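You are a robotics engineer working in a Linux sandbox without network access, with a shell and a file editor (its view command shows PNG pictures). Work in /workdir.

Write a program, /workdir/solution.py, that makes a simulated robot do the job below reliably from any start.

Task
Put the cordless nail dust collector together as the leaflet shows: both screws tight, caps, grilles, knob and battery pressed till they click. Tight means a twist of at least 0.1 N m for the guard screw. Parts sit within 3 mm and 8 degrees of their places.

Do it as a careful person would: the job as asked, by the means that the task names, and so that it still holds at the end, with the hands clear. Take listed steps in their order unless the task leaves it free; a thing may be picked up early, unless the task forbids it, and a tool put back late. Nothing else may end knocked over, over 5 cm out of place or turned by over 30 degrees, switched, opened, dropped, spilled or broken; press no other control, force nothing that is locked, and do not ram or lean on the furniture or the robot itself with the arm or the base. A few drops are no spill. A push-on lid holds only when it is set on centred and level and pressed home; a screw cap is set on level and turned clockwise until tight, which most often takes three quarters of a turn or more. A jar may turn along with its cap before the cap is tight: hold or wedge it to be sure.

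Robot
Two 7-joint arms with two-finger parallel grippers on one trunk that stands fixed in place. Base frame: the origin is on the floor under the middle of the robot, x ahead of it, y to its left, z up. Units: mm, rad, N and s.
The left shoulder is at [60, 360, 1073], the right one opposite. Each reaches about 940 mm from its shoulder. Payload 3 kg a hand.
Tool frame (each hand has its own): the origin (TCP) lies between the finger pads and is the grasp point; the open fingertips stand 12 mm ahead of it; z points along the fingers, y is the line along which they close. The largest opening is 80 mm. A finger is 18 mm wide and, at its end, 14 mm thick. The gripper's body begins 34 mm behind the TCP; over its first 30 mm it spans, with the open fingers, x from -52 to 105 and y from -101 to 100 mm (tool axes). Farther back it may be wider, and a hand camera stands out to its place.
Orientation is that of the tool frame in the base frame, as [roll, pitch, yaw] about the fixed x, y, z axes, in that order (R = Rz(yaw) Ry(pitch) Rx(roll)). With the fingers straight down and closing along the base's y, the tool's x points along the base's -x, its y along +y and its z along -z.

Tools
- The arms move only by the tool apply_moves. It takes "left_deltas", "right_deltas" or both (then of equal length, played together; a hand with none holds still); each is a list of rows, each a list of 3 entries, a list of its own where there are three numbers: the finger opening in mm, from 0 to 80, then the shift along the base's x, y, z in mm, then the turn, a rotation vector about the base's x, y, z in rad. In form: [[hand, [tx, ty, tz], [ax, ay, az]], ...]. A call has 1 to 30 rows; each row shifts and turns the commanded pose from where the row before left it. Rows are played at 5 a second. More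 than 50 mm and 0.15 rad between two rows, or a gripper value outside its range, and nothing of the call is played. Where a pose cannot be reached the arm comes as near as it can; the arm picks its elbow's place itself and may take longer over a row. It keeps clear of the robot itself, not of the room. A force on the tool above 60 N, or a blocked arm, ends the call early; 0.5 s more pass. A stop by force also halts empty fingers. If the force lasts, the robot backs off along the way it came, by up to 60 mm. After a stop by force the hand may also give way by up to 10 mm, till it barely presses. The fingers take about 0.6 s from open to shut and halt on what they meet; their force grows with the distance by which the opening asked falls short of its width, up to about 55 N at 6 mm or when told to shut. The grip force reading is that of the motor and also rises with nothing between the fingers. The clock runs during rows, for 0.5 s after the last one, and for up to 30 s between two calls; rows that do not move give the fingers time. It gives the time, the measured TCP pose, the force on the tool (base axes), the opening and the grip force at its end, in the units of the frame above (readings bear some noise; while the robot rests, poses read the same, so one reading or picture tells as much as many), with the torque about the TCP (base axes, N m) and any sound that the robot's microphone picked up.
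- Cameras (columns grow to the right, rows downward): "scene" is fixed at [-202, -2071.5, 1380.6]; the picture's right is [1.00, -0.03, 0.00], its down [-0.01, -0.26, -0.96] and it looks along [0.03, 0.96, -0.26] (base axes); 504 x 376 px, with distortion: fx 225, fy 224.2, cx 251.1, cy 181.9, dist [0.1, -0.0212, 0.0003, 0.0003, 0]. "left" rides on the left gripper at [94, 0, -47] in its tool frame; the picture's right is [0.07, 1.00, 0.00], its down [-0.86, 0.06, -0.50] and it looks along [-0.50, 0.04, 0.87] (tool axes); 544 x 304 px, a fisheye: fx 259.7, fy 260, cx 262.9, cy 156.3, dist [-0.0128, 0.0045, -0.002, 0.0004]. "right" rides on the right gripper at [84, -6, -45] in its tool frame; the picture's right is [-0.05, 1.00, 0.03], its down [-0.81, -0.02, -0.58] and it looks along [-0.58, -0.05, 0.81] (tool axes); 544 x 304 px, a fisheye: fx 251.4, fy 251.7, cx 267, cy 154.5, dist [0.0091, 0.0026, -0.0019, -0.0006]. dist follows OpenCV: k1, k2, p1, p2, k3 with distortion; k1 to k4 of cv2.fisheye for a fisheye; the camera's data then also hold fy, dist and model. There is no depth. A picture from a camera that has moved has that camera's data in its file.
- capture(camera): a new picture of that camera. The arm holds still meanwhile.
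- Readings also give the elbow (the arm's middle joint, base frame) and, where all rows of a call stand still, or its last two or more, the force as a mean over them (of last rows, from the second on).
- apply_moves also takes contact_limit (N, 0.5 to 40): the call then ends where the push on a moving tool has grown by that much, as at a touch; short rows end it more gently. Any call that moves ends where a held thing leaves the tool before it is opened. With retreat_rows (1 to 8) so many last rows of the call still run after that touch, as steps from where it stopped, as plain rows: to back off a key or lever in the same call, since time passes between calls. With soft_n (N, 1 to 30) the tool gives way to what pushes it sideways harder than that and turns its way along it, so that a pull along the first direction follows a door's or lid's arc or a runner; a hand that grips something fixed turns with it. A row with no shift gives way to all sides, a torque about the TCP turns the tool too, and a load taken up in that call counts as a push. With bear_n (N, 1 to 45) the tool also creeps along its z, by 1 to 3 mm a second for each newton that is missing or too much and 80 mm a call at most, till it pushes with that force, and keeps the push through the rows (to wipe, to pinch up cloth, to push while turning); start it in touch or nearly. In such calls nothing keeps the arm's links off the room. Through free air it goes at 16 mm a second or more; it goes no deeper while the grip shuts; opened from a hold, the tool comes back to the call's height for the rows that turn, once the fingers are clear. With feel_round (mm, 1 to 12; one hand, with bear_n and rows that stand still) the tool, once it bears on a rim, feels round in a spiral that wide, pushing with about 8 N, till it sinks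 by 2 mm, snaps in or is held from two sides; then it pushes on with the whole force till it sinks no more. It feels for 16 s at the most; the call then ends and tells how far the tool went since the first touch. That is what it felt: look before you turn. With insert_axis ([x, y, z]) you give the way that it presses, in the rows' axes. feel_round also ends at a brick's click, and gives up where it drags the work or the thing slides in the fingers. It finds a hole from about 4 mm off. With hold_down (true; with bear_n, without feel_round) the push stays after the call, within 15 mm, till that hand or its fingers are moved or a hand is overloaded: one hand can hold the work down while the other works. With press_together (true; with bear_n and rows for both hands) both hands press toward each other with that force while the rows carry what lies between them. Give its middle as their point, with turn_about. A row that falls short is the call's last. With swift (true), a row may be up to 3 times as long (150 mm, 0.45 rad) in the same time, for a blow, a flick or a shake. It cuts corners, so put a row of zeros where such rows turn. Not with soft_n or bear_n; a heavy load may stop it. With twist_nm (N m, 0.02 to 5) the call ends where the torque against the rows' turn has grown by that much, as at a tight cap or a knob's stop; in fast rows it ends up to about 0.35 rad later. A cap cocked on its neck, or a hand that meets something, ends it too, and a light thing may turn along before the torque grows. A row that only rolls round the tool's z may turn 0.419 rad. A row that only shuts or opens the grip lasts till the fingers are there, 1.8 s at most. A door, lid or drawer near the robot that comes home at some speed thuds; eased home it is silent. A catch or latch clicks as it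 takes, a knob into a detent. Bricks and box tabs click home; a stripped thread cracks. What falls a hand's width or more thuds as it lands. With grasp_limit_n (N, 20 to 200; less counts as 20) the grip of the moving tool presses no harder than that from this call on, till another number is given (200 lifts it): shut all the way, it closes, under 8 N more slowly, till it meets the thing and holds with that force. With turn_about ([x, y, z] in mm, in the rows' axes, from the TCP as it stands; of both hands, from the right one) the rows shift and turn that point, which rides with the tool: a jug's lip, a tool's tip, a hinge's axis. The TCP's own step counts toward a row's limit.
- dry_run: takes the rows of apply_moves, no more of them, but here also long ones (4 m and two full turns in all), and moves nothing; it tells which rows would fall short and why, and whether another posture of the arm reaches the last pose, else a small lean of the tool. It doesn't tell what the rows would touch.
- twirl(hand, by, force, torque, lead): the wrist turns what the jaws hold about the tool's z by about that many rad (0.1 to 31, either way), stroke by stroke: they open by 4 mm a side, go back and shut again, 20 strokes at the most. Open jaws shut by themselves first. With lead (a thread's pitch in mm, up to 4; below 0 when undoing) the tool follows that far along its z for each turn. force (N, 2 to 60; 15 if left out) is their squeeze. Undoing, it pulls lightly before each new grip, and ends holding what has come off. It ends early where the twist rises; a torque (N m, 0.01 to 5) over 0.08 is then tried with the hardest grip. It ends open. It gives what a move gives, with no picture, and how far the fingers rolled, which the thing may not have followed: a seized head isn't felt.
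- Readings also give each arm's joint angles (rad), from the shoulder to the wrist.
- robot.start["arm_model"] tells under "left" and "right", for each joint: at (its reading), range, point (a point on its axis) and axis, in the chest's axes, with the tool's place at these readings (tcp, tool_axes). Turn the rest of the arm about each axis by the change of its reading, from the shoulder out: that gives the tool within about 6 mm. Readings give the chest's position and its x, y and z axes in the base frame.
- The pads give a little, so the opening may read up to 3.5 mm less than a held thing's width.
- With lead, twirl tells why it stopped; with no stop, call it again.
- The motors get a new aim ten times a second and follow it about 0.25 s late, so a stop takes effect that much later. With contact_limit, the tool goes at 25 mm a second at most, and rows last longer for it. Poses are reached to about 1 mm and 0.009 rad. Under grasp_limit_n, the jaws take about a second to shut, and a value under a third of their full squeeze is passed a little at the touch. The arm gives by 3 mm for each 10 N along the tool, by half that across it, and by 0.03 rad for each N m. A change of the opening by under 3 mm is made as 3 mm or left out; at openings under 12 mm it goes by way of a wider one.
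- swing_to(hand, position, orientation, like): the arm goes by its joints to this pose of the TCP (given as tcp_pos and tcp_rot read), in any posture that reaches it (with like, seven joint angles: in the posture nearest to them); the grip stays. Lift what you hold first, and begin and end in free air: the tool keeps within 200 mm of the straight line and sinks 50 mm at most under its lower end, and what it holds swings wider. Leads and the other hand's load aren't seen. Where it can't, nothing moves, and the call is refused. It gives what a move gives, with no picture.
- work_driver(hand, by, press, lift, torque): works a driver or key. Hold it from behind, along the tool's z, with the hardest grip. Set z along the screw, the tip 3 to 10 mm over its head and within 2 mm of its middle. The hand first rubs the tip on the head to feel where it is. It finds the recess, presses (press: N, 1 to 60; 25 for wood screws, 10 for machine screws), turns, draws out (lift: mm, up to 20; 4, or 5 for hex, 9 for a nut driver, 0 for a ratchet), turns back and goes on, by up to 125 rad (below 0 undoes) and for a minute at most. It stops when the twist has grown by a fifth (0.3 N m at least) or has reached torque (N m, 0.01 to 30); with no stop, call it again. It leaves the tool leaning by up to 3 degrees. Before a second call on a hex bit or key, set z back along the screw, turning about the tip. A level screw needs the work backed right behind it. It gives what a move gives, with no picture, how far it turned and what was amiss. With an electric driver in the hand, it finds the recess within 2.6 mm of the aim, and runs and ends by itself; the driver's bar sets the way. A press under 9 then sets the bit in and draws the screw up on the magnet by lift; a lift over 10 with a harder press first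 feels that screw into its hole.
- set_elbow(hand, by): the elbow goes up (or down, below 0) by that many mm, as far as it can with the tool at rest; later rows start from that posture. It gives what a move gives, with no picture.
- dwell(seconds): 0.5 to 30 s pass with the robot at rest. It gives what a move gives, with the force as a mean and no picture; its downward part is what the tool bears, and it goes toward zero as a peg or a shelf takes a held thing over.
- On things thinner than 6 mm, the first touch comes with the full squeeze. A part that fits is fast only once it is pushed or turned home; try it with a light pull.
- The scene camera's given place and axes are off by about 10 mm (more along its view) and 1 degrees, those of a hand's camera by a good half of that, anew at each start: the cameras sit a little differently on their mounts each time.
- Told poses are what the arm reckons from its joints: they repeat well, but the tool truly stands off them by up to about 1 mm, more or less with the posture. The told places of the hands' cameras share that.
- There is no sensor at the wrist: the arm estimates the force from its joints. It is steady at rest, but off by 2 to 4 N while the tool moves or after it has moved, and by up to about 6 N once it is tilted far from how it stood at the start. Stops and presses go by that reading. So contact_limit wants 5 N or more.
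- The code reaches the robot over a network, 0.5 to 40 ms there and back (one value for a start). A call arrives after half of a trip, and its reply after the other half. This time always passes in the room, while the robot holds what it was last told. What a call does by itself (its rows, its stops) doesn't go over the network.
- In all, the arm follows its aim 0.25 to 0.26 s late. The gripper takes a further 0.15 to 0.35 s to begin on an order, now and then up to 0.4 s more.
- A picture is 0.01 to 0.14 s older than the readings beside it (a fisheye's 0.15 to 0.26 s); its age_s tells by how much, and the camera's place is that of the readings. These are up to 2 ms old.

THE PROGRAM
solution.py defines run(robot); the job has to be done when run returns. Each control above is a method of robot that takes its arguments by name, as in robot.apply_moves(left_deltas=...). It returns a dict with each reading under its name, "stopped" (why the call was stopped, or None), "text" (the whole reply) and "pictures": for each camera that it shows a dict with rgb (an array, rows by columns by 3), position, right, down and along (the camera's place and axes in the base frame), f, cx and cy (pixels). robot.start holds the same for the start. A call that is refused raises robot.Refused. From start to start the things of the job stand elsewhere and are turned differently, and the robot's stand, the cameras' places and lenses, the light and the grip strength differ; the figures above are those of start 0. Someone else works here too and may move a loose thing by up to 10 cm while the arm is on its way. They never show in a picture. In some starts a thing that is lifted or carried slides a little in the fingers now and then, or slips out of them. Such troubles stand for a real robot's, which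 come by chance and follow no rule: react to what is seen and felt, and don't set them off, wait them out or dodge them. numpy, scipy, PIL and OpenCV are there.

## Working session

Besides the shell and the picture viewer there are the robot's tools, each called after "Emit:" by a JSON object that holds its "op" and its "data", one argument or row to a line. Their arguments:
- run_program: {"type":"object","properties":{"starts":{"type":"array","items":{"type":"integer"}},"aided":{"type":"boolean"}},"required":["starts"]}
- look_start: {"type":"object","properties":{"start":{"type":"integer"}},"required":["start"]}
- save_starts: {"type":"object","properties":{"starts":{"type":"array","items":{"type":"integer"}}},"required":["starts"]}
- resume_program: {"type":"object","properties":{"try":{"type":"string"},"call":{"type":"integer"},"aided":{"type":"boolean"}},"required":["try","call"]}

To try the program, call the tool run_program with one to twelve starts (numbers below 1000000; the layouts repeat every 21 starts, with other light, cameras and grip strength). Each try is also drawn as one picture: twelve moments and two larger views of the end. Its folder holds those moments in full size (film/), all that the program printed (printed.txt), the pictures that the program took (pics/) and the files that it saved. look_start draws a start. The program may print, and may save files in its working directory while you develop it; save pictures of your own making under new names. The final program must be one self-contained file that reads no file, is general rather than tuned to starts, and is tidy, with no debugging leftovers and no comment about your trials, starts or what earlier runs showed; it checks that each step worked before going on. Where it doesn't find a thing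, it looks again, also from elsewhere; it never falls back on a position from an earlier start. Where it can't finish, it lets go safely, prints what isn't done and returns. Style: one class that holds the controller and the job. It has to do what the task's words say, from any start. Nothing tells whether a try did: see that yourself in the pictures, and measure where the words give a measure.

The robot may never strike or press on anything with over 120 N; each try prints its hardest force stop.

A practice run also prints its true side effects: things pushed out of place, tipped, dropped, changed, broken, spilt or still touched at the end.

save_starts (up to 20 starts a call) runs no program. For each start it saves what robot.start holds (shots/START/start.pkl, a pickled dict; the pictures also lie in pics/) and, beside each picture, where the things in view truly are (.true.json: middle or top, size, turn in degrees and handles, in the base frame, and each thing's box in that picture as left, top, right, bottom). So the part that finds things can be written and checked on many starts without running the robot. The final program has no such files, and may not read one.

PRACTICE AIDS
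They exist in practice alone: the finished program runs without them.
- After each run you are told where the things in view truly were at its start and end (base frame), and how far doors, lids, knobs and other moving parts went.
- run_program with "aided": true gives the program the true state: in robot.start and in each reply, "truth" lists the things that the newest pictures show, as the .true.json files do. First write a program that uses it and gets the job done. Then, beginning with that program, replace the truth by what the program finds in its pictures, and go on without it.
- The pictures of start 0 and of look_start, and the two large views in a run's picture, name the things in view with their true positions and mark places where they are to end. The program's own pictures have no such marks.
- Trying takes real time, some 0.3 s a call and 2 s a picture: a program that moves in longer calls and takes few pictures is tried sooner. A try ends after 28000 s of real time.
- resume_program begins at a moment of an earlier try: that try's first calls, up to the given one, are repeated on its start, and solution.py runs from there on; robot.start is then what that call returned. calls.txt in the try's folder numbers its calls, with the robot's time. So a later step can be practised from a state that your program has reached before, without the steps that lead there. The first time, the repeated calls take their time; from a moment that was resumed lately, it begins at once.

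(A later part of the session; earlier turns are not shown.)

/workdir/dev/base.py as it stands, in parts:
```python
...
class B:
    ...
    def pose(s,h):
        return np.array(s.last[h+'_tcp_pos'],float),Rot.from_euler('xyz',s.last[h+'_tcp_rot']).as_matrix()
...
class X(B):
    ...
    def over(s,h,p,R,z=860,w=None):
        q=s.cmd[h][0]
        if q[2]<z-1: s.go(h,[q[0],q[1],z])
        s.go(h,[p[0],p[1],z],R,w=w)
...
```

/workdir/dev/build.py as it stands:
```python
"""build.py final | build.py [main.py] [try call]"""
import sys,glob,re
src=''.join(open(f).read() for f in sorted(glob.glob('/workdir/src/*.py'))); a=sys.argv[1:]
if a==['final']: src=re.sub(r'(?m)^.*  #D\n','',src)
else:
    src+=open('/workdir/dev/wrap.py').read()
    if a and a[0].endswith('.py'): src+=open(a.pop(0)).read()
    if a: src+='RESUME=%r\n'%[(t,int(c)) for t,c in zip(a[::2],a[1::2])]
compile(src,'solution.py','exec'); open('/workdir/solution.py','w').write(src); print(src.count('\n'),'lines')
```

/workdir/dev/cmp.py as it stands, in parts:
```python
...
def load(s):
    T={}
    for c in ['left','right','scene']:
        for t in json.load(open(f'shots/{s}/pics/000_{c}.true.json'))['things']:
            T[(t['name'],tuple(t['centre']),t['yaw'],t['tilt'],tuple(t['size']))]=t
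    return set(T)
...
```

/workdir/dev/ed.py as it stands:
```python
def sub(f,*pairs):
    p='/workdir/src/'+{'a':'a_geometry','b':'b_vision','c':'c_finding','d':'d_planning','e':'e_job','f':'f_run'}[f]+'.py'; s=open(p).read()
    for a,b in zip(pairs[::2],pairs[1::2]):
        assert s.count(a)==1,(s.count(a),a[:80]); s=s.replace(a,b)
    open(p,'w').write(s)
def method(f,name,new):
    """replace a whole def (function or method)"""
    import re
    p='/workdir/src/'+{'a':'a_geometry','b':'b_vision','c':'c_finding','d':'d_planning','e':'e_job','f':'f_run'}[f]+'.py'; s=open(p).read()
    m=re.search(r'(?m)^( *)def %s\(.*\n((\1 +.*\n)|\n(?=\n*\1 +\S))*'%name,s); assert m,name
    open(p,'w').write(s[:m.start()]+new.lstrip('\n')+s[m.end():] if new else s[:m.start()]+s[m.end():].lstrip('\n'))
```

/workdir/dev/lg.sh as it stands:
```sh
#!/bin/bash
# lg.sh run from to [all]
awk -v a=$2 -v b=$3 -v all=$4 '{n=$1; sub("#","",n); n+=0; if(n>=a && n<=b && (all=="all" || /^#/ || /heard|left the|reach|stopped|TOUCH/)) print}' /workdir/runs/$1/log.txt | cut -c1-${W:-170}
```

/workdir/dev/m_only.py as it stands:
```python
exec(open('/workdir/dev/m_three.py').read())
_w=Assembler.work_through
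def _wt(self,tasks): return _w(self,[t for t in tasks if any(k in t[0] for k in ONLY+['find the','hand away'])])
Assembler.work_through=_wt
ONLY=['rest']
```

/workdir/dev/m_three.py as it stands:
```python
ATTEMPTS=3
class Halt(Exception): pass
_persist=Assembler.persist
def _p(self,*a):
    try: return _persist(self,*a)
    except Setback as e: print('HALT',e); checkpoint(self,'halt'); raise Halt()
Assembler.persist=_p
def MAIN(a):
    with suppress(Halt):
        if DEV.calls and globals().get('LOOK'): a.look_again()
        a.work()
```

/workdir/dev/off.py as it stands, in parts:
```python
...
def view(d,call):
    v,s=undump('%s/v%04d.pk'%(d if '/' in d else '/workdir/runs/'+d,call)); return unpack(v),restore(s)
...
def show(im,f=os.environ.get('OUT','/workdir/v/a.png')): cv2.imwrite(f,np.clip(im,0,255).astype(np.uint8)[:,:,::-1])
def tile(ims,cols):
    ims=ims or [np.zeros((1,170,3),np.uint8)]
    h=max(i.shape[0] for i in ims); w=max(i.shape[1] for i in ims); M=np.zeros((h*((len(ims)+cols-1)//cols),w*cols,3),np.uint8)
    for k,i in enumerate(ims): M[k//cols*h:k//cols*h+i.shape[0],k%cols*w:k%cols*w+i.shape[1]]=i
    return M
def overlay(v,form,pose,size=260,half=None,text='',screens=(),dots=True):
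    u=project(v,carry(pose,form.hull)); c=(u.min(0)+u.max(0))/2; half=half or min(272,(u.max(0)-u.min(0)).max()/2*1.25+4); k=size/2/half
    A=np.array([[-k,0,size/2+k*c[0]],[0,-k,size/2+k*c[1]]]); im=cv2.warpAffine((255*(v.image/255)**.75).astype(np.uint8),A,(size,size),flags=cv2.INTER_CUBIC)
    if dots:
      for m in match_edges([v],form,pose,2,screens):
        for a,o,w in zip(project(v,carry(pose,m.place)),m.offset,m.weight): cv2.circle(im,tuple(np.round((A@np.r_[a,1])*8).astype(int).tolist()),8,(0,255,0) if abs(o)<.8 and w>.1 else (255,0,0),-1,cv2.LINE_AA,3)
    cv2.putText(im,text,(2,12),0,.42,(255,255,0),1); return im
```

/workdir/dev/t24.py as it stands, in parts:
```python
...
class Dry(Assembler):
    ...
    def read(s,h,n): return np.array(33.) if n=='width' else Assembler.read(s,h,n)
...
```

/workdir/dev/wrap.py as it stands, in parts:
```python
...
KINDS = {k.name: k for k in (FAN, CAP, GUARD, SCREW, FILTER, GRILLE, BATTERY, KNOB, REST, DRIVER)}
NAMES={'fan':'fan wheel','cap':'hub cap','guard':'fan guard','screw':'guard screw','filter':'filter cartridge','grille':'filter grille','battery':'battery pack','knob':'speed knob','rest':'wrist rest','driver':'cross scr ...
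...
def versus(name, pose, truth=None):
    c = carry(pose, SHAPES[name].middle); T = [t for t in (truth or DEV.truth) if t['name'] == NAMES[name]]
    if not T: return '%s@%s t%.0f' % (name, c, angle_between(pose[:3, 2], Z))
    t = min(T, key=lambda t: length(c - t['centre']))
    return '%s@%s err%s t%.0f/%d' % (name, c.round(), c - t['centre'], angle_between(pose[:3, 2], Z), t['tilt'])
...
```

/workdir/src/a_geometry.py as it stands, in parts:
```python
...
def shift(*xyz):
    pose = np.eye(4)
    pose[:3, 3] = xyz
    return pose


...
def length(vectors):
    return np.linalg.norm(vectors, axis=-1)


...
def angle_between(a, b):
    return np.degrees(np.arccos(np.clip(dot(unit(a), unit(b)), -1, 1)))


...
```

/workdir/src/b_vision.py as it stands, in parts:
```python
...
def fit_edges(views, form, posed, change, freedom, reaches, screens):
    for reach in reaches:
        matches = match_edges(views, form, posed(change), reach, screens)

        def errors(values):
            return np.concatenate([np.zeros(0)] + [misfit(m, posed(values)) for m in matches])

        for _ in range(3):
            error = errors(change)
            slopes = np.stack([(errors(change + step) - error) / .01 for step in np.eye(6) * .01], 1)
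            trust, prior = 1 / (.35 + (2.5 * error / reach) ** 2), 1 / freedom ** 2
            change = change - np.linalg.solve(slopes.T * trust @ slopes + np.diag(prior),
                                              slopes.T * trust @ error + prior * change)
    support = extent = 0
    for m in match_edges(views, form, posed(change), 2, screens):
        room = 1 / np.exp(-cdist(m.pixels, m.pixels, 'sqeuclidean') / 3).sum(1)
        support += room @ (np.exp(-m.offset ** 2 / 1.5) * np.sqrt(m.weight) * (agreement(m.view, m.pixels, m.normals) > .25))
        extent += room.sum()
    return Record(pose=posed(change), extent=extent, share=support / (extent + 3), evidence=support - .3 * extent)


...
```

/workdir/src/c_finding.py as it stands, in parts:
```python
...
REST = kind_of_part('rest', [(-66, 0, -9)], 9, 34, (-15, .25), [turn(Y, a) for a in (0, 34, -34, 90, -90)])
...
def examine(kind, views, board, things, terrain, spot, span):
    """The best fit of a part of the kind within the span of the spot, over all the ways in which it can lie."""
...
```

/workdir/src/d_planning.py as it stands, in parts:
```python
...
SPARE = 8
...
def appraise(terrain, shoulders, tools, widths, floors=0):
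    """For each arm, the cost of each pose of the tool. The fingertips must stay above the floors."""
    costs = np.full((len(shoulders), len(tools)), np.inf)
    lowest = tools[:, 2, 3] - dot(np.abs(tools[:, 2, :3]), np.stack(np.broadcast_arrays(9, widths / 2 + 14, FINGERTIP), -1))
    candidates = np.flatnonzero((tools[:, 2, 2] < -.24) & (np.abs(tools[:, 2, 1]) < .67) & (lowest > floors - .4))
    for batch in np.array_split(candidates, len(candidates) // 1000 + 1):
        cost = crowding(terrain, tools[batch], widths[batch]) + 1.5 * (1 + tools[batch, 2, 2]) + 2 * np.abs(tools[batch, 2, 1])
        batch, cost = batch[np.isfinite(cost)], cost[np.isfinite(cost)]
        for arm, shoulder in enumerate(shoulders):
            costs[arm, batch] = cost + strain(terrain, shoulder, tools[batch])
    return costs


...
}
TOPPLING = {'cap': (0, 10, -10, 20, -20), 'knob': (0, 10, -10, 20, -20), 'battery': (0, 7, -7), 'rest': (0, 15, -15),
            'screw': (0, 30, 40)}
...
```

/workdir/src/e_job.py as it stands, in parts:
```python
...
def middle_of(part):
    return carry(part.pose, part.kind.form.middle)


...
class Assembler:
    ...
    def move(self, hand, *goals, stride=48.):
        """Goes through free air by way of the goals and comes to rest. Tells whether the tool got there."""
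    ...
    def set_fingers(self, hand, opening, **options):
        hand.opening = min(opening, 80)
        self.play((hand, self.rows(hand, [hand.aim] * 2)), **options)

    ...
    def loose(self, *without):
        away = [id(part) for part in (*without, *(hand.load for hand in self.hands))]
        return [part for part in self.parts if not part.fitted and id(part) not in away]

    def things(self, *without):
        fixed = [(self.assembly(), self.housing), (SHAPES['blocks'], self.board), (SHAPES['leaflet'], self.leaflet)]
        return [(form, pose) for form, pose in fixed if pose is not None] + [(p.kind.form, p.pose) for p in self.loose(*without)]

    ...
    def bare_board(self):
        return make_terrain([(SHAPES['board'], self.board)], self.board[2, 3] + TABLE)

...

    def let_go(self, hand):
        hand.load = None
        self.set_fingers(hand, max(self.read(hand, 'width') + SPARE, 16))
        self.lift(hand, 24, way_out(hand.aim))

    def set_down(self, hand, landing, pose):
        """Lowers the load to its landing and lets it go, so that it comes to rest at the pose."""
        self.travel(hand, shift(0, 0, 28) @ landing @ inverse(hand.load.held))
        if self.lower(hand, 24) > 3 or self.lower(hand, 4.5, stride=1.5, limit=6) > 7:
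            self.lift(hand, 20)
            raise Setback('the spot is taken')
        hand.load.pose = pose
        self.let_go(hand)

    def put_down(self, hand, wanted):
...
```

```bash
cd /workdir && W=170 dev/lg.sh 040_start9 40 77 | grep -v "w79\.\|w80" | tail -14; cat > /tmp/e.py <<'E'
exec(open('/workdir/dev/ed.py').read())
sub('d',"'rest': (0, 15, -15)","'rest': (0, 15, -15, 31, -31)","(np.abs(tools[:, 2, 1]) < .67)","(np.abs(tools[:, 2, 1]) < .6)")
sub('e',"""    def let_go(self, hand):
        hand.load = None
        self.set_fingers(hand, max(self.read(hand, 'width') + SPARE, 16))
""","""    def let_go(self, hand, nudge=None):
        hand.load = None
        self.set_fingers(hand, max(self.read(hand, 'width') + SPARE, 16))
        if nudge is not None:
            self.move(hand, shift(*nudge) @ hand.aim, stride=4)
""","""        hand.load.pose = pose
        self.let_go(hand)
""","""        hand.load.pose = pose
        self.let_go(hand, 30 * np.cross(np.cross(landing[:3, 2], pose[:3, 2]), Z) if hand.load.kind is REST else None)
""",'''so that it comes to rest at the pose."""''','''so that it comes to rest at the pose.

        The wrist rest takes a nudge to tip over.
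        """''')
E
python3 /tmp/e.py;  python3 dev/t24.py 038_start0:779 040_start0:$(ls runs/040_start0/ck* | sed -n 2p | grep -o '[0-9]*.pk' | tr -d .pk)
```

```text
#56 housing 5 0.80 [-0.1  0.2 -0.4  0.   0.   0.1] housing@[ 719. -160.  758.] err[-0.   1.  -0.5] t0/0
#58 held 0.83 71 [ 0. -0. -0.] [ 0.2 -0.   0. ] rest@[ 653. -160.  795.] err[-0.8  1.2 -1.8] t0/8
#58 housing 5 0.79 [-0.1 -0.1 -0.4  0.  -0.   0. ] housing@[ 719. -160.  757.] err[-0.1  0.8 -0.5] t0/0
  60 r n7 t168/275 [ 652.8 -157.6  800.6] F [ 0.  0. -1.] M0.02 w34.6/62 conta=7 TOUCH6
#60 lowered [0.  0.5 7. ] of 9.00
#63 pushed [0.2 0.3 7. ]
  64 r n3 t174/299 [ 651.2 -157.9  793.6] F [2. 1. 0.] M0.03 w34.4/62 bear_=12 feel_=3 the right tool went since the first touch: [-1.8, -0.3, -7.0]|stopped in row 3 (rig
#64 felt round [-1.6  0.2  0. ]
#67 housing 5 0.83 [-0.1 -0.3  0.3  0.  -0.  -0.1] housing@[ 719. -160.  758.] err[-0.2  0.6  0.2] t0/0
#67 seated 0.78 44 [-0.8  0.6 -1.4  0.2  0.2  0. ] rest@[ 653. -160.  781.] err[-0.2  0.3  0.2] t0/0
  70 r n8 t181/313 [ 653.3 -159.8  809.4] F [1. 0. 0.] M0.06 w0.0/47 conta=6 TOUCH6
#75 pressed -0.19 []
#76 ===== take the left hand away
#76 ===== take the right hand away
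038_start0:779 5s resR18(0,25)>
040_start0:0043 27s guaL7(20,20)> scrR11(0,0)> scrR13(0,0)> d1 d1 batL7(32,58)> resR18(0,25)>
```

```bash
cd /workdir && python3 dev/build.py dev/m_only.py
```

```text
1953 lines
```

Emit:
{"op": "run_program", "data": {
  "starts": [21,19],
  "aided": true
}}

```text
start 21: the program ran to its end; ended at 343 s after 116 calls; force stops 0; side effects: none; picture: runs/041_start21/film.png
truly, at the start (base frame, mm): fan guard middle [845.0, 91.0, 743.0], turned -101.0 degrees; fan wheel middle [699.0, 218.0, 740.0], turned 81.0 degrees; filter cartridge middle [785.0, -404.0, 741.0], turned -28.0 degrees; fan wheel middle [740.0, 46.0, 740.0], turned 20.0 degrees; filter cartridge middle [693.0, -510.0, 741.0], turned 131.0 degrees; wrist rest middle [559.0, 174.0, 736.0], turned -93.0 degrees; hub cap middle [604.0, 52.0, 736.0], turned 11.0 degrees; filter grille middle [790.0, -662.0, 735.0], turned -99.0 degrees; hub cap middle [590.0, -63.0, 736.0], turned 50.0 degrees; filter grille middle [694.0, -634.0, 736.0], turned -125.0 degrees; speed knob middle [760.0, -548.0, 739.0], turned 26.0 degrees; battery pack middle [573.0, -247.0, 741.0], turned 74.0 degrees; dust collector housing middle [730.0, -210.0, 757.0], turned -94.0 degrees; cross screwdriver middle [589.0, -491.0, 746.0], turned -94.0 degrees; dust collector board middle [725.0, -210.0, 733.0], turned -94.0 degrees
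truly, at the end (base frame, mm): fan guard middle [845.0, 91.0, 743.0], turned -101.0 degrees; fan wheel middle [699.0, 218.0, 740.0], turned 81.0 degrees; filter cartridge middle [785.0, -404.0, 741.0], turned -28.0 degrees; fan wheel middle [740.0, 46.0, 740.0], turned 20.0 degrees; filter cartridge middle [693.0, -510.0, 741.0], turned 131.0 degrees; wrist rest middle [559.0, 174.0, 736.0], turned -93.0 degrees; hub cap middle [604.0, 52.0, 736.0], turned 11.0 degrees; filter grille middle [790.0, -662.0, 735.0], turned -99.0 degrees; hub cap middle [590.0, -63.0, 736.0], turned 50.0 degrees; filter grille middle [694.0, -634.0, 736.0], turned -125.0 degrees; speed knob middle [760.0, -548.0, 739.0], turned 26.0 degrees; battery pack middle [573.0, -247.0, 741.0], turned 74.0 degrees; cross screwdriver middle [589.0, -491.0, 746.0], turned -94.0 degrees
HALT no hand can get at it
sim 343 real 543 cpu 192 calls 116

start 19: the program ran to its end; ended at 194 s after 77 calls; force stops 0; side effects: none; picture: runs/041_start19/film.png
truly, at the start (base frame, mm): fan guard middle [901.0, 279.0, 740.0], turned -62.0 degrees; fan wheel middle [757.0, 328.0, 737.0], turned -139.0 degrees; filter cartridge middle [801.0, -279.0, 738.0], turned -87.0 degrees; fan wheel middle [568.0, 1.0, 737.0], turned 82.0 degrees; filter cartridge middle [831.0, -411.0, 738.0], turned -50.0 degrees; wrist rest middle [583.0, 152.0, 739.0], turned 105.0 degrees; hub cap middle [698.0, 219.0, 733.0], turned 20.0 degrees; filter grille middle [804.0, -515.0, 733.0], turned -60.0 degrees; hub cap middle [565.0, -91.0, 733.0], turned -5.0 degrees; guard screw middle [736.0, -412.0, 732.0], turned -32.0 degrees; filter grille middle [652.0, -461.0, 733.0], turned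 117.0 degrees; speed knob middle [699.0, -309.0, 736.0], turned 151.0 degrees; battery pack middle [843.0, -193.0, 738.0], turned 78.0 degrees; cross screwdriver middle [578.0, -351.0, 743.0], turned -96.0 degrees; dust collector housing middle [725.0, -74.0, 754.0], turned -96.0 degrees; dust collector board middle [720.0, -74.0, 730.0], turned -96.0 degrees
truly, at the end (base frame, mm): fan guard middle [901.0, 279.0, 740.0], turned -62.0 degrees; fan wheel middle [757.0, 328.0, 737.0], turned -139.0 degrees; filter cartridge middle [801.0, -279.0, 738.0], turned -87.0 degrees; fan wheel middle [568.0, 1.0, 737.0], turned 82.0 degrees; filter cartridge middle [831.0, -411.0, 738.0], turned -50.0 degrees; wrist rest middle [659.0, -68.0, 777.0], turned 84.0 degrees; hub cap middle [698.0, 219.0, 733.0], turned 20.0 degrees; filter grille middle [804.0, -515.0, 733.0], turned -60.0 degrees; hub cap middle [565.0, -91.0, 733.0], turned -5.0 degrees; guard screw middle [736.0, -412.0, 732.0], turned -32.0 degrees; filter grille middle [652.0, -461.0, 733.0], turned 117.0 degrees; speed knob middle [699.0, -309.0, 736.0], turned 151.0 degrees; battery pack middle [843.0, -193.0, 738.0], turned 78.0 degrees; cross screwdriver middle [578.0, -351.0, 743.0], turned -96.0 degrees
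sim 194 real 334 cpu 76 calls 77
```

```bash
cd /workdir && for s in 21 19; do grep "^#" runs/041_start$s/log.txt | grep -v "find \|housing\|calib" | cut -c1-150 | tail -22; done
```

```text
#48 plan rest inf left 0 direct <[548. 175. 736.] [ -4. -90.] -93> <[ 664. -205.  792.] [ 0. -0.] 86>
#48 plan rest inf left 0 direct <[548. 175. 736.] [ -4. -90.] -93> <[ 664. -205.  792.] [ 0. -0.] 86>
#48 SETBACK no hand can get at it
#69 board board@[ 724.7 -209.7  733.1] t0
#73 inspect 0.72 screw@[ 832. -326.  735.] err[-0.6  0.1  0.1] t74/74
#77 inspect 0.63 screw@[ 776. -599.  735.] err[0.2 0.2 0.1] t74/74
#82 inspect 0.68 rest@[559. 174. 735.] err[-0.4  0.3 -0.8] t91/90
#82 plan rest inf left 0 direct <[548. 175. 736.] [ -4. -90.] -93> <[ 664. -205.  792.] [ 0. -0.] 86>
#82 plan rest inf left 0 direct <[548. 175. 736.] [ -4. -90.] -93> <[ 664. -205.  792.] [ 0. -0.] 86>
#82 plan rest inf left 0 direct <[548. 175. 736.] [ -4. -90.] -93> <[ 664. -205.  792.] [ 0. -0.] 86>
#82 plan rest inf left 0 direct <[548. 175. 736.] [ -4. -90.] -93> <[ 664. -205.  792.] [ 0. -0.] 86>
#82 SETBACK no hand can get at it
#103 board board@[ 724.7 -209.5  733.1] t0
#107 inspect 0.71 screw@[ 832. -325.  735.] err[-0.6  0.5  0.1] t74/74
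#111 inspect 0.60 screw@[ 777. -597.  735.] err[0.6 1.7 0.1] t74/74
#116 inspect 0.64 rest@[559. 174. 735.] err[-0.4  0.4 -0.7] t90/90
#116 plan rest inf left 0 direct <[548. 175. 736.] [ -4. -90.] -93> <[ 664. -205.  792.] [ 0. -0.] 86>
#116 plan rest inf left 0 direct <[548. 175. 736.] [ -4. -90.] -93> <[ 664. -205.  792.] [ 0. -0.] 86>
#116 plan rest inf left 0 direct <[548. 175. 736.] [ -4. -90.] -93> <[ 664. -205.  792.] [ 0. -0.] 86>
#116 plan rest inf left 0 direct <[548. 175. 736.] [ -4. -90.] -93> <[ 664. -205.  792.] [ 0. -0.] 86>
#116 SETBACK no hand can get at it
#116 ===== halt
#3 overview 0.86 [728.3 -78.5 769.1]
#34 leaflet [195.9 -33.9 -49. ]
#39 inspect 0.54 screw@[ 738. -413.  733.] err[ 2.  -0.8  0.8] t74/74
#43 inspect 0.81 screw@[874. -56. 730.] err[-0.2 -1.3 -1.8] t74/74
#43 ===== fit rest 1
#49 inspect 0.67 rest@[583. 152. 739.] err[-0.2  0.   0.4] t21/20
#49 plan rest 0.84 right 0 direct <[579. 152. 750.] [  0. -21.] 106> <[660. -68. 789.] [ 0. -0.] 85>
#52 pick rest right <[579. 152. 750.] [  0. -21.] 106> 0.77 46 [ 1.5  0.8 -1.1] rest@[583. 152. 739.] err[-0.2  0.   0.4] t21/20
#57 held 0.69 34 [-0.3 -0.   0.7] [ 0.  -0.6 -0.6] rest@[660. -68. 817.] err[ 1.2 -0.3 -0. ] t1/1
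#59 held 0.75 69 [-0.2 -0.1  0.7] [0.1 0.6 0.1] rest@[661. -68. 792.] err[ 1.8  0.3 -0.7] t0/1
#61 lowered [ 0.5  0.5 -0.3] of 9.00
#63 pushed [ 0.5  0.3 -0.5]
#66 seated 0.68 43 [-1.   0.4  1.8  0.4  0.1 -0.1] rest@[660. -69. 778.] err[ 0.2 -1.3  1.1] t0/0
#75 pressed -0.18 []
#76 ===== take the left hand away
#76 ===== take the right hand away
```

```bash
cd /workdir && python3 dev/t24.py 041_start21:43 & cd /workdir; python3 dev/t24.py 041_start19:43 040_start9:43; wait; python3 dev/build.py dev/m_three.py
```

```text
041_start21:43 28s guaL9(20,20)> scrR11(0,0)> scrR10(0,0)> d1 d1 batL7(32,58)> resR18(0,25)>
041_start19:43 34s resL6(11,0)> [-110] resL5(0,0)> scrR13(0,0)> d1 d1 batR10(0,0)> [110]
040_start9:43 15s d1 d1 batR10(0,0)> batR6(45,45)>
1959 lines
```

Emit:
{"op": "run_program", "data": {
  "starts": [21,16,7,2],
  "aided": true
}}

```text
start 21: the program ran to its end; ended at 1549 s after 750 calls; force stops 0; side effects: the hand isn't clear of dx rest; picture: runs/042_start21/film.png
truly, at the start (base frame, mm): fan guard middle [845.0, 91.0, 743.0], turned -101.0 degrees; fan wheel middle [699.0, 218.0, 740.0], turned 81.0 degrees; filter cartridge middle [785.0, -404.0, 741.0], turned -28.0 degrees; fan wheel middle [740.0, 46.0, 740.0], turned 20.0 degrees; filter cartridge middle [693.0, -510.0, 741.0], turned 131.0 degrees; wrist rest middle [559.0, 174.0, 736.0], turned -93.0 degrees; hub cap middle [604.0, 52.0, 736.0], turned 11.0 degrees; filter grille middle [790.0, -662.0, 735.0], turned -99.0 degrees; hub cap middle [590.0, -63.0, 736.0], turned 50.0 degrees; filter grille middle [694.0, -634.0, 736.0], turned -125.0 degrees; speed knob middle [760.0, -548.0, 739.0], turned 26.0 degrees; battery pack middle [573.0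, -247.0, 741.0], turned 74.0 degrees; dust collector housing middle [730.0, -210.0, 757.0], turned -94.0 degrees; cross screwdriver middle [589.0, -491.0, 746.0], turned -94.0 degrees; dust collector board middle [725.0, -210.0, 733.0], turned -94.0 degrees
truly, at the end (base frame, mm): fan guard middle [736.0, -212.0, 785.0], turned 86.0 degrees; filter cartridge middle [733.0, -253.0, 787.0], turned 85.0 degrees; filter cartridge middle [739.0, -170.0, 787.0], turned -94.0 degrees; wrist rest middle [674.0, -557.0, 746.0], turned -49.0 degrees; guard screw middle [742.0, -117.0, 773.0], turned 82.0 degrees; filter grille middle [733.0, -253.0, 795.0], turned -95.0 degrees; filter grille middle [739.0, -170.0, 795.0], turned -94.0 degrees; speed knob middle [804.0, -146.0, 782.0], turned 64.0 degrees; battery pack middle [796.0, -256.0, 772.0], turned -95.0 degrees; cross screwdriver middle [588.0, -494.0, 746.0], turned -95.0 degrees; dust collector housing middle [730.0, -211.0, 757.0], turned -94.0 degrees; dust collector board middle [725.0, -210.0, 733.0], turned -94.0 degrees
HALT the fingers met something
sim 1549 real 1973 cpu 299 calls 750

start 16: the program ran to its end; ended at 1473 s after 763 calls; force stops 0; side effects: none; picture: runs/042_start16/film.png
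truly, at the start (base frame, mm): fan guard middle [855.0, 283.0, 748.0], turned 97.0 degrees; fan wheel middle [731.0, 404.0, 745.0], turned -52.0 degrees; filter cartridge middle [843.0, -203.0, 746.0], turned -68.0 degrees; fan wheel middle [736.0, 267.0, 745.0], turned -62.0 degrees; filter cartridge middle [604.0, -126.0, 746.0], turned 20.0 degrees; wrist rest middle [625.0, 377.0, 751.0], turned -91.0 degrees; hub cap middle [552.0, 160.0, 729.0], turned -180.0 degrees; filter grille middle [888.0, -436.0, 739.0], turned 150.0 degrees; hub cap middle [610.0, 126.0, 741.0], turned -157.0 degrees; guard screw middle [774.0, -300.0, 741.0], turned 82.0 degrees; filter grille middle [855.0, -322.0, 742.0], turned -160.0 degrees; speed knob middle [674.0, -327.0, 744.0], turned -32.0 degrees; battery pack middle [791.0, -390.0, 746.0], turned -80.0 degrees; cross screwdriver middle [611.0, -305.0, 752.0], turned -92.0 degrees; dust collector housing middle [743.0, -20.0, 763.0], turned -92.0 degrees; dust collector board middle [738.0, -20.0, 738.0], turned -92.0 degrees
truly, at the end (base frame, mm): fan guard middle [744.0, -18.0, 790.0], turned 87.0 degrees; filter cartridge middle [743.0, -58.0, 792.0], turned -93.0 degrees; filter cartridge middle [747.0, 23.0, 792.0], turned 87.0 degrees; wrist rest middle [673.0, -13.0, 786.0], turned 87.0 degrees; filter grille middle [743.0, -58.0, 801.0], turned 87.0 degrees; guard screw middle [749.0, 77.0, 779.0], turned 31.0 degrees; filter grille middle [747.0, 23.0, 801.0], turned 87.0 degrees; speed knob middle [812.0, 49.0, 787.0], turned -1.0 degrees; battery pack middle [806.0, -60.0, 777.0], turned -93.0 degrees; cross screwdriver middle [613.0, -305.0, 752.0], turned -92.0 degrees
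sim 1473 real 1945 cpu 274 calls 763

start 7: the program ran to its end; ended at 1320 s after 699 calls; force stops 0; side effects: none; picture: runs/042_start7/film.png
truly, at the start (base frame, mm): fan guard middle [829.0, 283.0, 742.0], turned 128.0 degrees; fan wheel middle [688.0, 317.0, 739.0], turned -173.0 degrees; filter cartridge middle [838.0, -253.0, 740.0], turned -109.0 degrees; fan wheel middle [707.0, 224.0, 739.0], turned 7.0 degrees; filter cartridge middle [812.0, -385.0, 740.0], turned -34.0 degrees; wrist rest middle [549.0, 248.0, 741.0], turned 101.0 degrees; hub cap middle [599.0, -27.0, 735.0], turned -106.0 degrees; guard screw middle [588.0, -90.0, 734.0], turned 50.0 degrees; filter grille middle [813.0, -481.0, 735.0], turned -85.0 degrees; hub cap middle [702.0, 88.0, 735.0], turned 120.0 degrees; filter grille middle [692.0, -457.0, 735.0], turned -8.0 degrees; speed knob middle [641.0, -392.0, 738.0], turned 106.0 degrees; battery pack middle [584.0, -210.0, 740.0], turned -180.0 degrees; cross screwdriver middle [602.0, -369.0, 745.0], turned -90.0 degrees; dust collector housing middle [723.0, -80.0, 756.0], turned -90.0 degrees; dust collector board middle [718.0, -80.0, 732.0], turned -90.0 degrees
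truly, at the end (base frame, mm): fan guard middle [720.0, -78.0, 784.0], turned 89.0 degrees; filter cartridge middle [720.0, -120.0, 786.0], turned -91.0 degrees; filter cartridge middle [721.0, -38.0, 786.0], turned 89.0 degrees; wrist rest middle [649.0, -77.0, 779.0], turned 89.0 degrees; guard screw middle [721.0, 16.0, 772.0], turned 54.0 degrees; filter grille middle [720.0, -120.0, 794.0], turned -91.0 degrees; filter grille middle [721.0, -38.0, 794.0], turned -91.0 degrees; speed knob middle [785.0, -9.0, 781.0], turned 148.0 degrees; battery pack middle [783.0, -119.0, 771.0], turned 90.0 degrees; cross screwdriver middle [602.0, -371.0, 745.0], turned -91.0 degrees
sim 1320 real 1812 cpu 167 calls 699

start 2: the program ran to its end; ended at 1531 s after 772 calls; force stops 0; side effects: none; picture: runs/042_start2/film.png
truly, at the start (base frame, mm): fan guard middle [912.0, 234.0, 745.0], turned 89.0 degrees; fan wheel middle [752.0, 214.0, 742.0], turned -79.0 degrees; filter cartridge middle [805.0, -314.0, 742.0], turned 156.0 degrees; fan wheel middle [593.0, 6.0, 742.0], turned -178.0 degrees; filter cartridge middle [790.0, -474.0, 742.0], turned 145.0 degrees; wrist rest middle [683.0, 131.0, 751.0], turned -172.0 degrees; hub cap middle [564.0, -121.0, 726.0], turned -45.0 degrees; guard screw middle [870.0, -424.0, 737.0], turned -136.0 degrees; filter grille middle [835.0, -567.0, 738.0], turned 40.0 degrees; hub cap middle [847.0, 227.0, 738.0], turned -51.0 degrees; guard screw middle [648.0, -272.0, 737.0], turned -160.0 degrees; filter grille middle [662.0, -511.0, 738.0], turned 46.0 degrees; speed knob middle [570.0, -257.0, 741.0], turned -154.0 degrees; battery pack middle [709.0, -409.0, 756.0], turned 40.0 degrees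; dust collector housing middle [747.0, -127.0, 759.0], turned -96.0 degrees; cross screwdriver middle [598.0, -403.0, 748.0], turned -96.0 degrees
truly, at the end (base frame, mm): fan guard middle [744.0, -126.0, 787.0], turned 85.0 degrees; filter cartridge middle [740.0, -166.0, 788.0], turned -95.0 degrees; filter cartridge middle [748.0, -84.0, 788.0], turned -95.0 degrees; wrist rest middle [672.0, -118.0, 782.0], turned -95.0 degrees; guard screw middle [752.0, -32.0, 775.0], turned 65.0 degrees; filter grille middle [740.0, -166.0, 797.0], turned -95.0 degrees; filter grille middle [748.0, -84.0, 797.0], turned 84.0 degrees; speed knob middle [813.0, -61.0, 784.0], turned -136.0 degrees; battery pack middle [803.0, -171.0, 774.0], turned 85.0 degrees; cross screwdriver middle [596.0, -404.0, 748.0], turned -95.0 degrees
sim 1531 real 2014 cpu 325 calls 772
```

```bash
cd /workdir; cat dev/sm.sh; dev/sm.sh 042
```

```text
#!/bin/bash
# sm.sh runprefix : summary of setbacks
for d in /workdir/runs/$1*; do echo "== $(basename $d) picks $(grep -c '^#.* pick ' $d/log.txt) feel $(grep -c 'felt round' $d/log.txt) swing $(grep -c swing_to $d/log.txt)"; awk '/=====/{t=$0; sub(/.*===== /,"",t)} /SETBACK|Error|thud|pop|crack|blocked|above 60|out of reach/{s=$0; sub(/F \[[^]]*\] M[-0-9.]* /,"",s); print "[" t "] " substr(s,1,150)}' $d/log.txt; done
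== 042_start16 picks 20 feel 2 swing 4
[fit fan 2] #111 SETBACK it is no longer there
== 042_start2 picks 21 feel 4 swing 1
[fit cap 1] #120 SETBACK the fingers met something
[fit grille 1] #541 SETBACK no hand can get at it
[fit grille 1]   557 l n18 t1112/1517 [615.2 -10.7 908.3] w79.6/0 left hand out of reach, approached as far as the arm can: row 4 (row 4: joint 1 at its end (1 is at
[fit grille 1]   558 l n2 t1112/1517 [616.4  -8.7 930.3] w79.6/0 left hand out of reach, approached as far as the arm can: row 1 (row 1: joint 1 at its end (1 is at 
[fit grille 2] #603 SETBACK it slipped out of the fingers
== 042_start21 picks 25 feel 3 swing 0
[fit fan 2] #72 SETBACK it is no longer there
[fit rest 1] #690 SETBACK it is no longer there
[fit rest 1] #720 SETBACK the fingers met something
[fit rest 1] #750 SETBACK the fingers met something
== 042_start7 picks 20 feel 4 swing 3
```

```bash
cd /workdir && W=150 dev/lg.sh 042_start21 672 692 | grep -v "w79\.\|w80"; W=150 dev/lg.sh 042_start21 710 720 | grep -v "w79\.\|w80"; grep -h "inspect.*rest" runs/042_start21/log.txt | cut -c1-90
```

```text
#673 inspect 0.72 rest@[ 670. -561.  747.] err[-1.   0.5 -1.1] t88/90
#673 plan rest 18.15 right 55 [ -25. -345.  -33.] <[ 667. -563.  768.] [ 0. -0.] -49> <[ 671. -560.  767.] [-16.  19.] -49>
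#675 pick rest right <[ 667. -563.  768.] [ 0. -0.] -49> 0.76 56 [ 0.8 -0.2 -0.4] rest@[ 670. -561.  748.] err[-1.   0.5  0.1] t90/90
  681 r n4 t1363/1817 [ 671.  -560.1  768.9] F [-1. -3.  2.] M-0.13 w22.9/67 conta=6 TOUCH4
#688 inspect 0.64 rest@[ 676. -555.  748.] err[1.4 1.7 2.3] t86/33
#688 plan rest 18.22 right 54 [ -25. -345.  -33.] <[ 673. -558.  768.] [ 0. -0.] 131> <[ 671. -560.  767.] [-16.  19.] 131>
#690 pick rest right <[ 673. -558.  768.] [ 0. -0.] 131> 0.14 59 [0.1 0.8 0. ] rest@[ 676. -555.  748.] err[1.4 1.7 2.1] t90/33
#690 SETBACK it is no longer there
#711 housing 5 0.70 [-0.3  0.1 -0.3 -0.1  0.1 -0.3] housing@[ 730. -211.  757.] err[0.3 0.2 0.3] t0/0
#711 board board@[ 725. -210.  733.] err[-0.1  0.2  0.1] t0/0
#711 find driver 0.70 0.71 0.28 driver@[ 589. -490.  741.] err[ 0.6  3.6 -5. ] t85/0
#711 find rest 0.77 0.78 0.41 rest@[ 675. -557.  746.] err[-0.5  0.5  0.4] t38/33
#716 inspect 0.68 rest@[ 677. -556.  748.] err[1.6 1.2 2.1] t83/33
#716 plan rest 18.28 right 40 [ -25. -345.  -33.] <[ 674. -560.  761.] [11. 10.] -49> <[ 670. -563.  761.] [-4. 29.] -52>
#718 pick rest right <[ 674. -560.  761.] [11. 10.] -49> 0.21 49 [-0.  -0.1 -0. ] rest@[ 677. -556.  748.] err[1.6 1.2 2.1] t90/33
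  719 r n7 t1468/1904 [ 674.9 -560.1  769.7] F [ 2. -0.  4.] M0.04 w31.7/0 conta=8 TOUCH7
#720 SETBACK the fingers met something
#641 inspect 0.67 rest@[558. 174. 735.] err[-0.7 -0.1 -0.6] t91/90
#658 inspect 0.70 rest@[ 670. -561.  747.] err[-0.5  0.7 -1.3] t89/90
#673 inspect 0.72 rest@[ 670. -561.  747.] err[-1.   0.5 -1.1] t88/90
#688 inspect 0.64 rest@[ 676. -555.  748.] err[1.4 1.7 2.3] t86/33
#716 inspect 0.68 rest@[ 677. -556.  748.] err[1.6 1.2 2.1] t83/33
#746 inspect 0.67 rest@[ 676. -556.  748.] err[2.  0.7 2.1] t83/33
```

```bash
cd /workdir && W=150 dev/lg.sh 042_start21 641 654 all | grep -v "w79\.\|w80" | tail -9; cat > dev/t32.py <<'E'
"""t32.py run kind call call : fits per attitude"""
exec(open('/workdir/dev/off.py').read())
run,kind=sys.argv[1],KINDS[sys.argv[2]]; V=[view(run,int(c)) for c in sys.argv[3:]]; a=V[-1][1]; V=[v for v,_ in V]
T=[t for t in V[-1].truth if t['name']==NAMES[kind.name]]
aim=np.mean([v.camera[:3,3] for v in V],0); t=min(T,key=lambda t:length(aim-t['centre'])); print(t['centre'],t['tilt'])
P=[p for p in a.loose() if p.kind is kind]; p=min(P,key=lambda p:length(middle_of(p)-t['centre'])) if P else None
ims=[]; keep=kind.attitudes; F=[]
for at in keep:
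    kind.attitudes=[at]; f=examine(kind,V,a.board,a.things(p),a.bare_board(),np.array(t['centre'],float),9 if kind.small else 20); F.append(f)
    print('%.2f %.1f %d'%(f.share,f.evidence,getattr(f,'extent',0)),versus(kind.name,f.pose,[t]))
for f in sorted(F,key=lambda f:-f.evidence)[:2]: ims+=[overlay(v,kind.form,f.pose,300,text='%.0f'%angle_between(f.pose[:3,2],Z)) for v in V]
show(tile(ims,4))
E
python3 dev/t32.py 042_start21 rest 686 688
```

```text
  646 r n2 t1279/1733 [553.3 173.6 747.5] F [ 2. -1.  3.] M0.16 w23.9/67 grasp=200 
  647 r n3 t1280/1734 [554.1 173.8 771.3] F [ 1. -1.  2.] M0.09 w23.9/68 
  648 r n30 t1287/1740 [ 660.2 -306.7  834.3] F [ 0. -1.  1.] M0.01 w23.9/67 
  649 r n17 t1291/1744 [ 668.9 -562.5  787. ] F [ 2. -2.  1.] M-0.11 w23.9/67 
  650 r n5 t1293/1745 [ 668.9 -562.9  763.5] F [ 1. -3.  1.] M-0.07 w23.9/66 conta=8 
  651 r n4 t1294/1748 [ 669.4 -562.7  761.8] F [ 1. -3.  1.] M-0.04 w23.9/67 conta=6 TOUCH4
  652 r n2 t1296/1751 [ 668.5 -563.   762.6] F [ 1. -5.  4.] M-0.04 w32.1/1 
  653 r n5 t1298/1754 [ 680.5 -552.8  762.1] F [-2. -5.  4.] M-0.06 w32.1/1 
  654 r n2 t1298/1756 [ 688.2 -546.4  783.6] F [ 1. -3.  1.] M-0.08 w31.9/0 
[675.0, -557.0, 746.0] 33
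0.82 48.1 87 rest@[ 676. -557.  747.] err[ 0.57 -0.18  1.38] t38/33
0.57 41.3 148 rest@[ 670. -562.  749.] err[-4.89 -4.96  2.6 ] t93/33
0.82 48.3 88 rest@[ 676. -557.  747.] err[ 0.59 -0.19  1.39] t38/33
0.57 41.7 149 rest@[ 670. -562.  749.] err[-5.09 -4.67  2.67] t93/33
0.62 46.8 139 rest@[ 676. -555.  748.] err[1.01 2.09 2.29] t86/33
```

View /workdir/v/a.png

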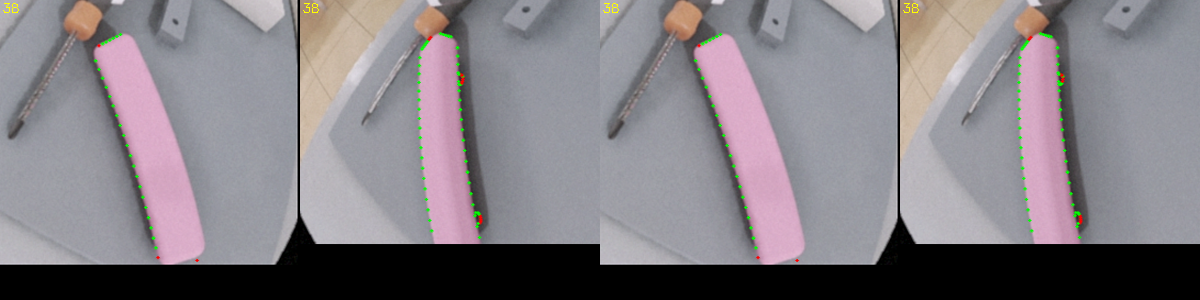

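```bash
cd /workdir && sed -n 62,94p src/b_vision.py; sed -n 215,232p src/b_vision.py; cat dev/t23.py | head -20
```

```text
    return seen


def cover(view, things, border=0):
    """The pixels that the things fill, with a border in pixels."""
    mask = np.zeros(view.image.shape[:2], np.uint8)
    for form, pose in things:
        for solid in form.solids:
            corners = np.clip(project(view, carry(pose, solid.hull)), -2000, 2000)
            cv2.fillConvexPoly(mask, cv2.convexHull(corners.round().astype(np.int32)), 1)
    return cv2.dilate(mask, disc(border))


def outline(view, form, pose, screens=()):
    """The shape's visible edge samples: places in its own frame, and their normals in the picture."""
    edges = form.edges
    place, run, first, second, rounding = edges[:, :3], edges[:, 3:6], edges[:, 6:9], edges[:, 9:12], edges[:, 12]
    to_eye = carry(inverse(pose), view.camera[:3, 3]) - place
    square = to_eye - run * dot(to_eye, run)[:, None]
    facing = np.sort([dot(unit(to_eye), first), dot(unit(to_eye), second)], axis=0)
    flank, crease = length(first) == 0, facing[0] > 0
    side = unit(np.cross(run, to_eye))
    side[dot(side, first + second) < 0] *= -1
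    grazing = unit(side + unit(square) * (rounding / (length(square) + 1e-9))[:, None])
    place = place + rounding[:, None] * np.where(crease[:, None], unit(first + second), grazing)
    seen = np.where(flank, length(square) > rounding + .1 * length(to_eye), facing[1] > .08)
    seen &= ~(crease & (rounding > 2))
    others = form.owner[seen, None] != np.arange(len(form.solids))
    seen[seen] = ~(hidden(form, pose, view.camera[:3, 3], carry(pose, place[seen])) & others).any(-1)
    seen[seen] = in_sight(view, carry(pose, place[seen]), screens)
    place, run = place[seen], run[seen]
    heading = unit(project(view, carry(pose, place + .1 * run)) - project(view, carry(pose, place)))
    return place, heading[:, ::-1] * (-1, 1)
def best_fit(views, form, poses, freedom, **options):
    return max((refine(views, form, pose, freedom, **options) for pose in poses), key=lambda fit: fit.evidence)


def follow(views, form, pose, spans, angles, freedom, screens=()):
    """Fits a shape that may have moved by the spans, and turned about the vertical by one of the angles."""
    middle, near = carry(pose, form.middle), np.minimum(spans, 36)
    poses = [shift(*middle + place) @ turn(Z, angle) @ shift(*-middle) @ pose
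             for angle in angles for place in lattice(*[spread(span, 70) for span in spans])]
    shifts = lattice(*[spread(span, max(near.max() / 24, .5)) for span in near])
    return best_fit(views, form, [pose] + sweep(views, form, poses, shifts, 2, screens), freedom, screens=screens)


def calibrate(views, housing, level=None):
    """The housing's pose, and the error of the camera's told pose, from pictures of one open hand.

    The housing, seen from several sides, gives the camera's turn; the finger pads give its place.
    level is the height of the housing's top, where it has been felt.
"""offline: take_stock on survey views, then dry planning of the whole job"""
exec(open('/workdir/dev/off.py').read())
import io
SC=undump('dev/screws.pk')
for n in map(int,sys.argv[1:]):
    d,V,a=surveyed(n); a.places={'board':a.board}; a.doubts={}; a.done=[]; DEV.log=io.StringIO(); T=truths(V); t0=time.time(); out=[]
    def inspect(kind,spot,part=None):
        out.append('?'+kind.name[:3])
        for m,c,z,vs,t,st in SC:
            if m==n and kind is SCREW and length((c-spot)[:2])<12: out[-1]+='+'; vs=[unpack(v) for v in vs]; f=examine(SCREW,vs,a.board,a.things(),a.bare_board(),spot,9); out[-1]+='%.2f/%.0f'%(f.share,angle_between(f.pose[:3,2],Z)); f.share=max(f.share,.6); f.views=vs; return f
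        return Record(share=0,pose=None,views=[])
    a.inspect=inspect; a.take_stock(V); del a.inspect
    for p in a.parts:
        t=min([t for t in T if t['name']==NAMES[p.kind.name]],key=lambda t:length(middle_of(p)-t['centre']))
        if length(middle_of(p)-t['centre'])>5: out.append('BAD '+versus(p.kind.name,p.pose,T))
    print(n,len(a.parts),'%.0fs'%(time.time()-t0),*out); dump(state(a),'dev/stock%d.pk'%n)
    if os.environ.get('V'): print(DEV.log.getvalue())
show(tile([],1))
```

```bash
cd /workdir && cat > /tmp/e.py <<'E'
exec(open('/workdir/dev/ed.py').read())
sub('b',"facing[1] > .08)","facing[1] > .08 * (rounding <= 2))","evidence=support - .3 * extent)","evidence=(support - .3 * extent) / np.sqrt(extent + 10))")
sub('e',"30 * np.cross(np.cross(","46 * np.cross(np.cross(")
E
python3 /tmp/e.py; python3 dev/t32.py 042_start21 rest 714 716; cat dev/par.sh; dev/par.sh dev/t23.py
```

```text
[675.0, -557.0, 746.0] 33
0.80 5.2 110 rest@[ 675. -557.  747.] err[-0.07 -0.13  0.71] t37/33
0.68 4.0 107 rest@[ 673. -559.  744.] err[-2.39 -1.76 -2.05] t24/33
0.81 5.3 110 rest@[ 675. -557.  747.] err[-0.04 -0.23  0.85] t35/33
0.60 3.6 146 rest@[ 670. -562.  749.] err[-5.2  -4.67  3.09] t96/33
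0.67 4.4 136 rest@[ 676. -556.  748.] err[1.4  1.44 2.04] t83/33
export OMP_NUM_THREADS=1 OPENBLAS_NUM_THREADS=1
OUT=/workdir/v/p1.png python $1 1 2 3 4 5 6 > /tmp/p1.txt 2>&1 &
OUT=/workdir/v/p2.png python $1 7 13 15 16 20 > /tmp/p2.txt 2>&1; wait; cat /tmp/p1.txt /tmp/p2.txt
python -c "
import cv2,numpy as np
a=[cv2.imread('/workdir/v/p%d.png'%i) for i in (1,2)]; cv2.imwrite('/workdir/v/a.png',np.vstack(a))"
1 15 52s ?scr+0.73/74 ?scr ?scr+0.51/74
2 15 60s ?scr+0.75/74 ?scr+0.49/74
3 15 44s ?scr+0.75/74 ?scr+0.81/74
4 15 44s ?scr+0.55/74 ?scr+0.52/74
5 15 45s ?scr+0.84/74 ?scr+0.80/74
6 15 40s ?scr+0.80/74 ?scr+0.63/74 BAD driver@[ 588. -412.  754.] err[ 0.72  4.59 -1.91] t88/0
7 15 39s ?scr+0.62/74 ?scr+0.81/74
13 15 47s ?scr+0.66/74 ?scr+0.47/74
15 15 52s ?scr+0.71/74 ?scr+0.67/74 BAD driver@[ 677. -324.  733.] err[-1.15  3.82 -5.46] t86/0
16 15 49s ?scr ?scr+0.78/74 ?scr ?scr+0.76/74
20 15 50s ?scr+0.76/74 ?scr ?scr+0.75/83
```

```bash
cd /workdir && W=150 dev/lg.sh 042_start2 112 121 | grep -v "w79\.\|w80"; W=150 dev/lg.sh 042_start2 536 542 | grep -v "w79\.\|w80" | tail -5;  W=150 dev/lg.sh 042_start2 560 640 | grep -v "w79\.\|w80\|housing" | head -32; grep -h -B3 "felt round" runs/042*/log.txt | grep "felt round" | cut -c1-50 | tr '\n' ' '
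```

```text
#116 inspect 0.74 cap@[ 665. -462.  737.] err[ 0.5 -0.5 -1.3] t0/0
#116 plan cap 0.48 right 2 direct <[ 666. -462.  748.] [6. 8.] -40> <[ 687. -160.  778.] [-10.   1.] 85>
#118 pick cap right <[ 666. -462.  748.] [6. 8.] -40> 0.83 32 [-0.9  0.2 -0.2] cap@[ 665. -462.  738.] err[ 0.5 -0.5 -0.3] t0/0
  119 r n7 t297/443 [ 667.2 -462.1  755.6] F [ 0. -0.  3.] M-0.16 w24.8/0 conta=8 TOUCH7
#120 SETBACK the fingers met something
#541 plan grille inf left 0 direct <[ 605. -477.  750.] [-0.  0.] 137> <[694. -81. 812.] [-0. -0.] -5>
#541 SETBACK no hand can get at it
#565 board board@[ 682. -120.  735.] err[-0.2 -0.8 -0.3] t0/0
#565 find driver 0.72 0.74 0.18 driver@[ 544. -398.  742.] err[ 1.4  2.9 -6.3] t85/0
#565 find rest 0.92 0.92 0.37 rest@[621. 137. 751.] err[ 0.3  0.3 -0.4] t15/2
#565 find battery 0.71 0.70 battery@[ 722. -402.  756.] err[ 0.4 -0.1  0.2] t0/0
#565 find grille 0.84 0.84 0.84 0.89 grille@[ 605. -476.  738.] err[ 0.6 -0.1  0.2] t0/0
#565 find grille 0.89 0.19 grille@[ 790. -562.  737.] err[-0.8  0.2  0.4] t13/13
#565 find knob 0.82 0.82 0.26 0.17 knob@[ 513. -253.  740.] err[ 0.8  0.2 -0.9] t0/0
#565 plan grille 0.07 right 1 direct <[ 605. -476.  750.] [ 0. -0.] -43> <[694. -80. 812.] [0. 0.] -5>
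#565 plan grille 0.92 right 3 direct <[ 791. -564.  750.] [ 5. -2.] -44> <[693. -80. 813.] [ -1. -10.] -5>
#570 inspect 0.85 grille@[ 605. -477.  739.] err[ 0.5 -0.8  0.5] t1/0
#570 plan grille 0.07 right 0 direct <[ 605. -477.  750.] [0. 0.] -43> <[694. -80. 812.] [-0. -0.] -5>
#572 pick grille right <[ 605. -477.  750.] [0. 0.] -43> 0.79 266 [-0.5  0.2 -0.4] grille@[ 605. -477.  738.] err[ 0.5 -0.8  0.2] t0/0
#577 held 0.67 234 [ 0.5 -0.   0. ] [-0.3 -0.1 -0.3] grille@[694. -80. 834.] err[-0.3 -0.5  0. ] t0/0
#579 held 0.68 469 [ 0.  -0.   0.1] [ 0.  -0.   0.1] grille@[695. -80. 810.] err[-0.3 -0.1  0.3] t0/0
#581 lowered [-0.1  0.1 -1. ] of 4.00
#582 pushed [-0.1  0.1 -1. ]
#585 seated 0.76 266 [-0.4  0.2  1.6 -0.2 -0.1 -0.6] grille@[694. -81. 798.] err[-0.6 -0.6 -0.4] t0/0
  588 r n8 t1198/1621 [694.6 -80.2 815.7] F [ 1. -0.  1.] M0.01 w0.0/26 conta=6 TOUCH4
  591 r n1 t1200/1626 [694.6 -80.4 814.2] F [-2. -3. 19.] M0.10 w0.0/25 heard: snap
#592 pressed -0.49 ['snap']
#593 ===== fit grille 2
#597 inspect 0.83 grille@[ 791. -562.  737.] err[-0.4 -0.1 -0.3] t13/13
#597 plan grille 0.89 right 3 direct <[ 791. -564.  749.] [ 5. -2.] -45> <[ 686. -162.  813.] [ -1. -10.] -5>
#599 pick grille right <[ 791. -564.  749.] [ 5. -2.] -45> 0.80 263 [-0.5 -0.5 -1. ] grille@[ 791. -562.  737.] err[-0.4 -0.1 -0.3] t13/13
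  603 r n27 t1225/1650 [ 761.2 -516.9  798.8] F [-0. -1.  0.] M-0.05 w0.0/0 stopped in row 6 (right hand): the held thing left the tool; the commanded
#603 SETBACK it slipped out of the fingers
#624 board board@[ 682. -120.  735.] err[-0.4 -0.8 -0.3] t0/0
#624 find driver 0.72 0.72 0.22 driver@[ 544. -398.  742.] err[ 1.1  2.8 -5.8] t85/0
#624 find rest 0.92 0.92 0.37 rest@[621. 137. 750.] err[-0.2  0.5 -0.7] t16/2
#624 find battery 0.76 0.76 battery@[ 722. -402.  756.] err[ 0.4 -0.1 -0. ] t0/0
#624 find grille 0.91 0.42 0.20 grille@[ 787. -554.  739.] err[0.2 0.6 0.9] t11/11
#624 find knob 0.86 0.85 0.25 0.24 0.18 knob@[ 513. -253.  740.] err[ 0.6  0.3 -1. ] t0/0
#504 felt round [-1.7  1.2  4.2] #583 felt round [-1.  -2.6 -1.1] #196 felt round [-0.9  1.4  0.7] #644 felt round [ 0.6  0.1 -1.4] #708 felt round [-2.  -0.4  1.2] #741 felt round [-2.1  0.7  0.8] #144 felt round [-0.8 -0.7 -0.4] #528 felt round [ 0.5 -1.5 -1.3] #622 felt round [-1.4 -0.6  0.8] #135 felt round [-5.8  1.8  2.4] #169 felt round [-2.5  2.8  2.2] #299 felt round [-2.4 -1.7 -2. ] #673 felt round [-3.7  0.8  0.9] 
```

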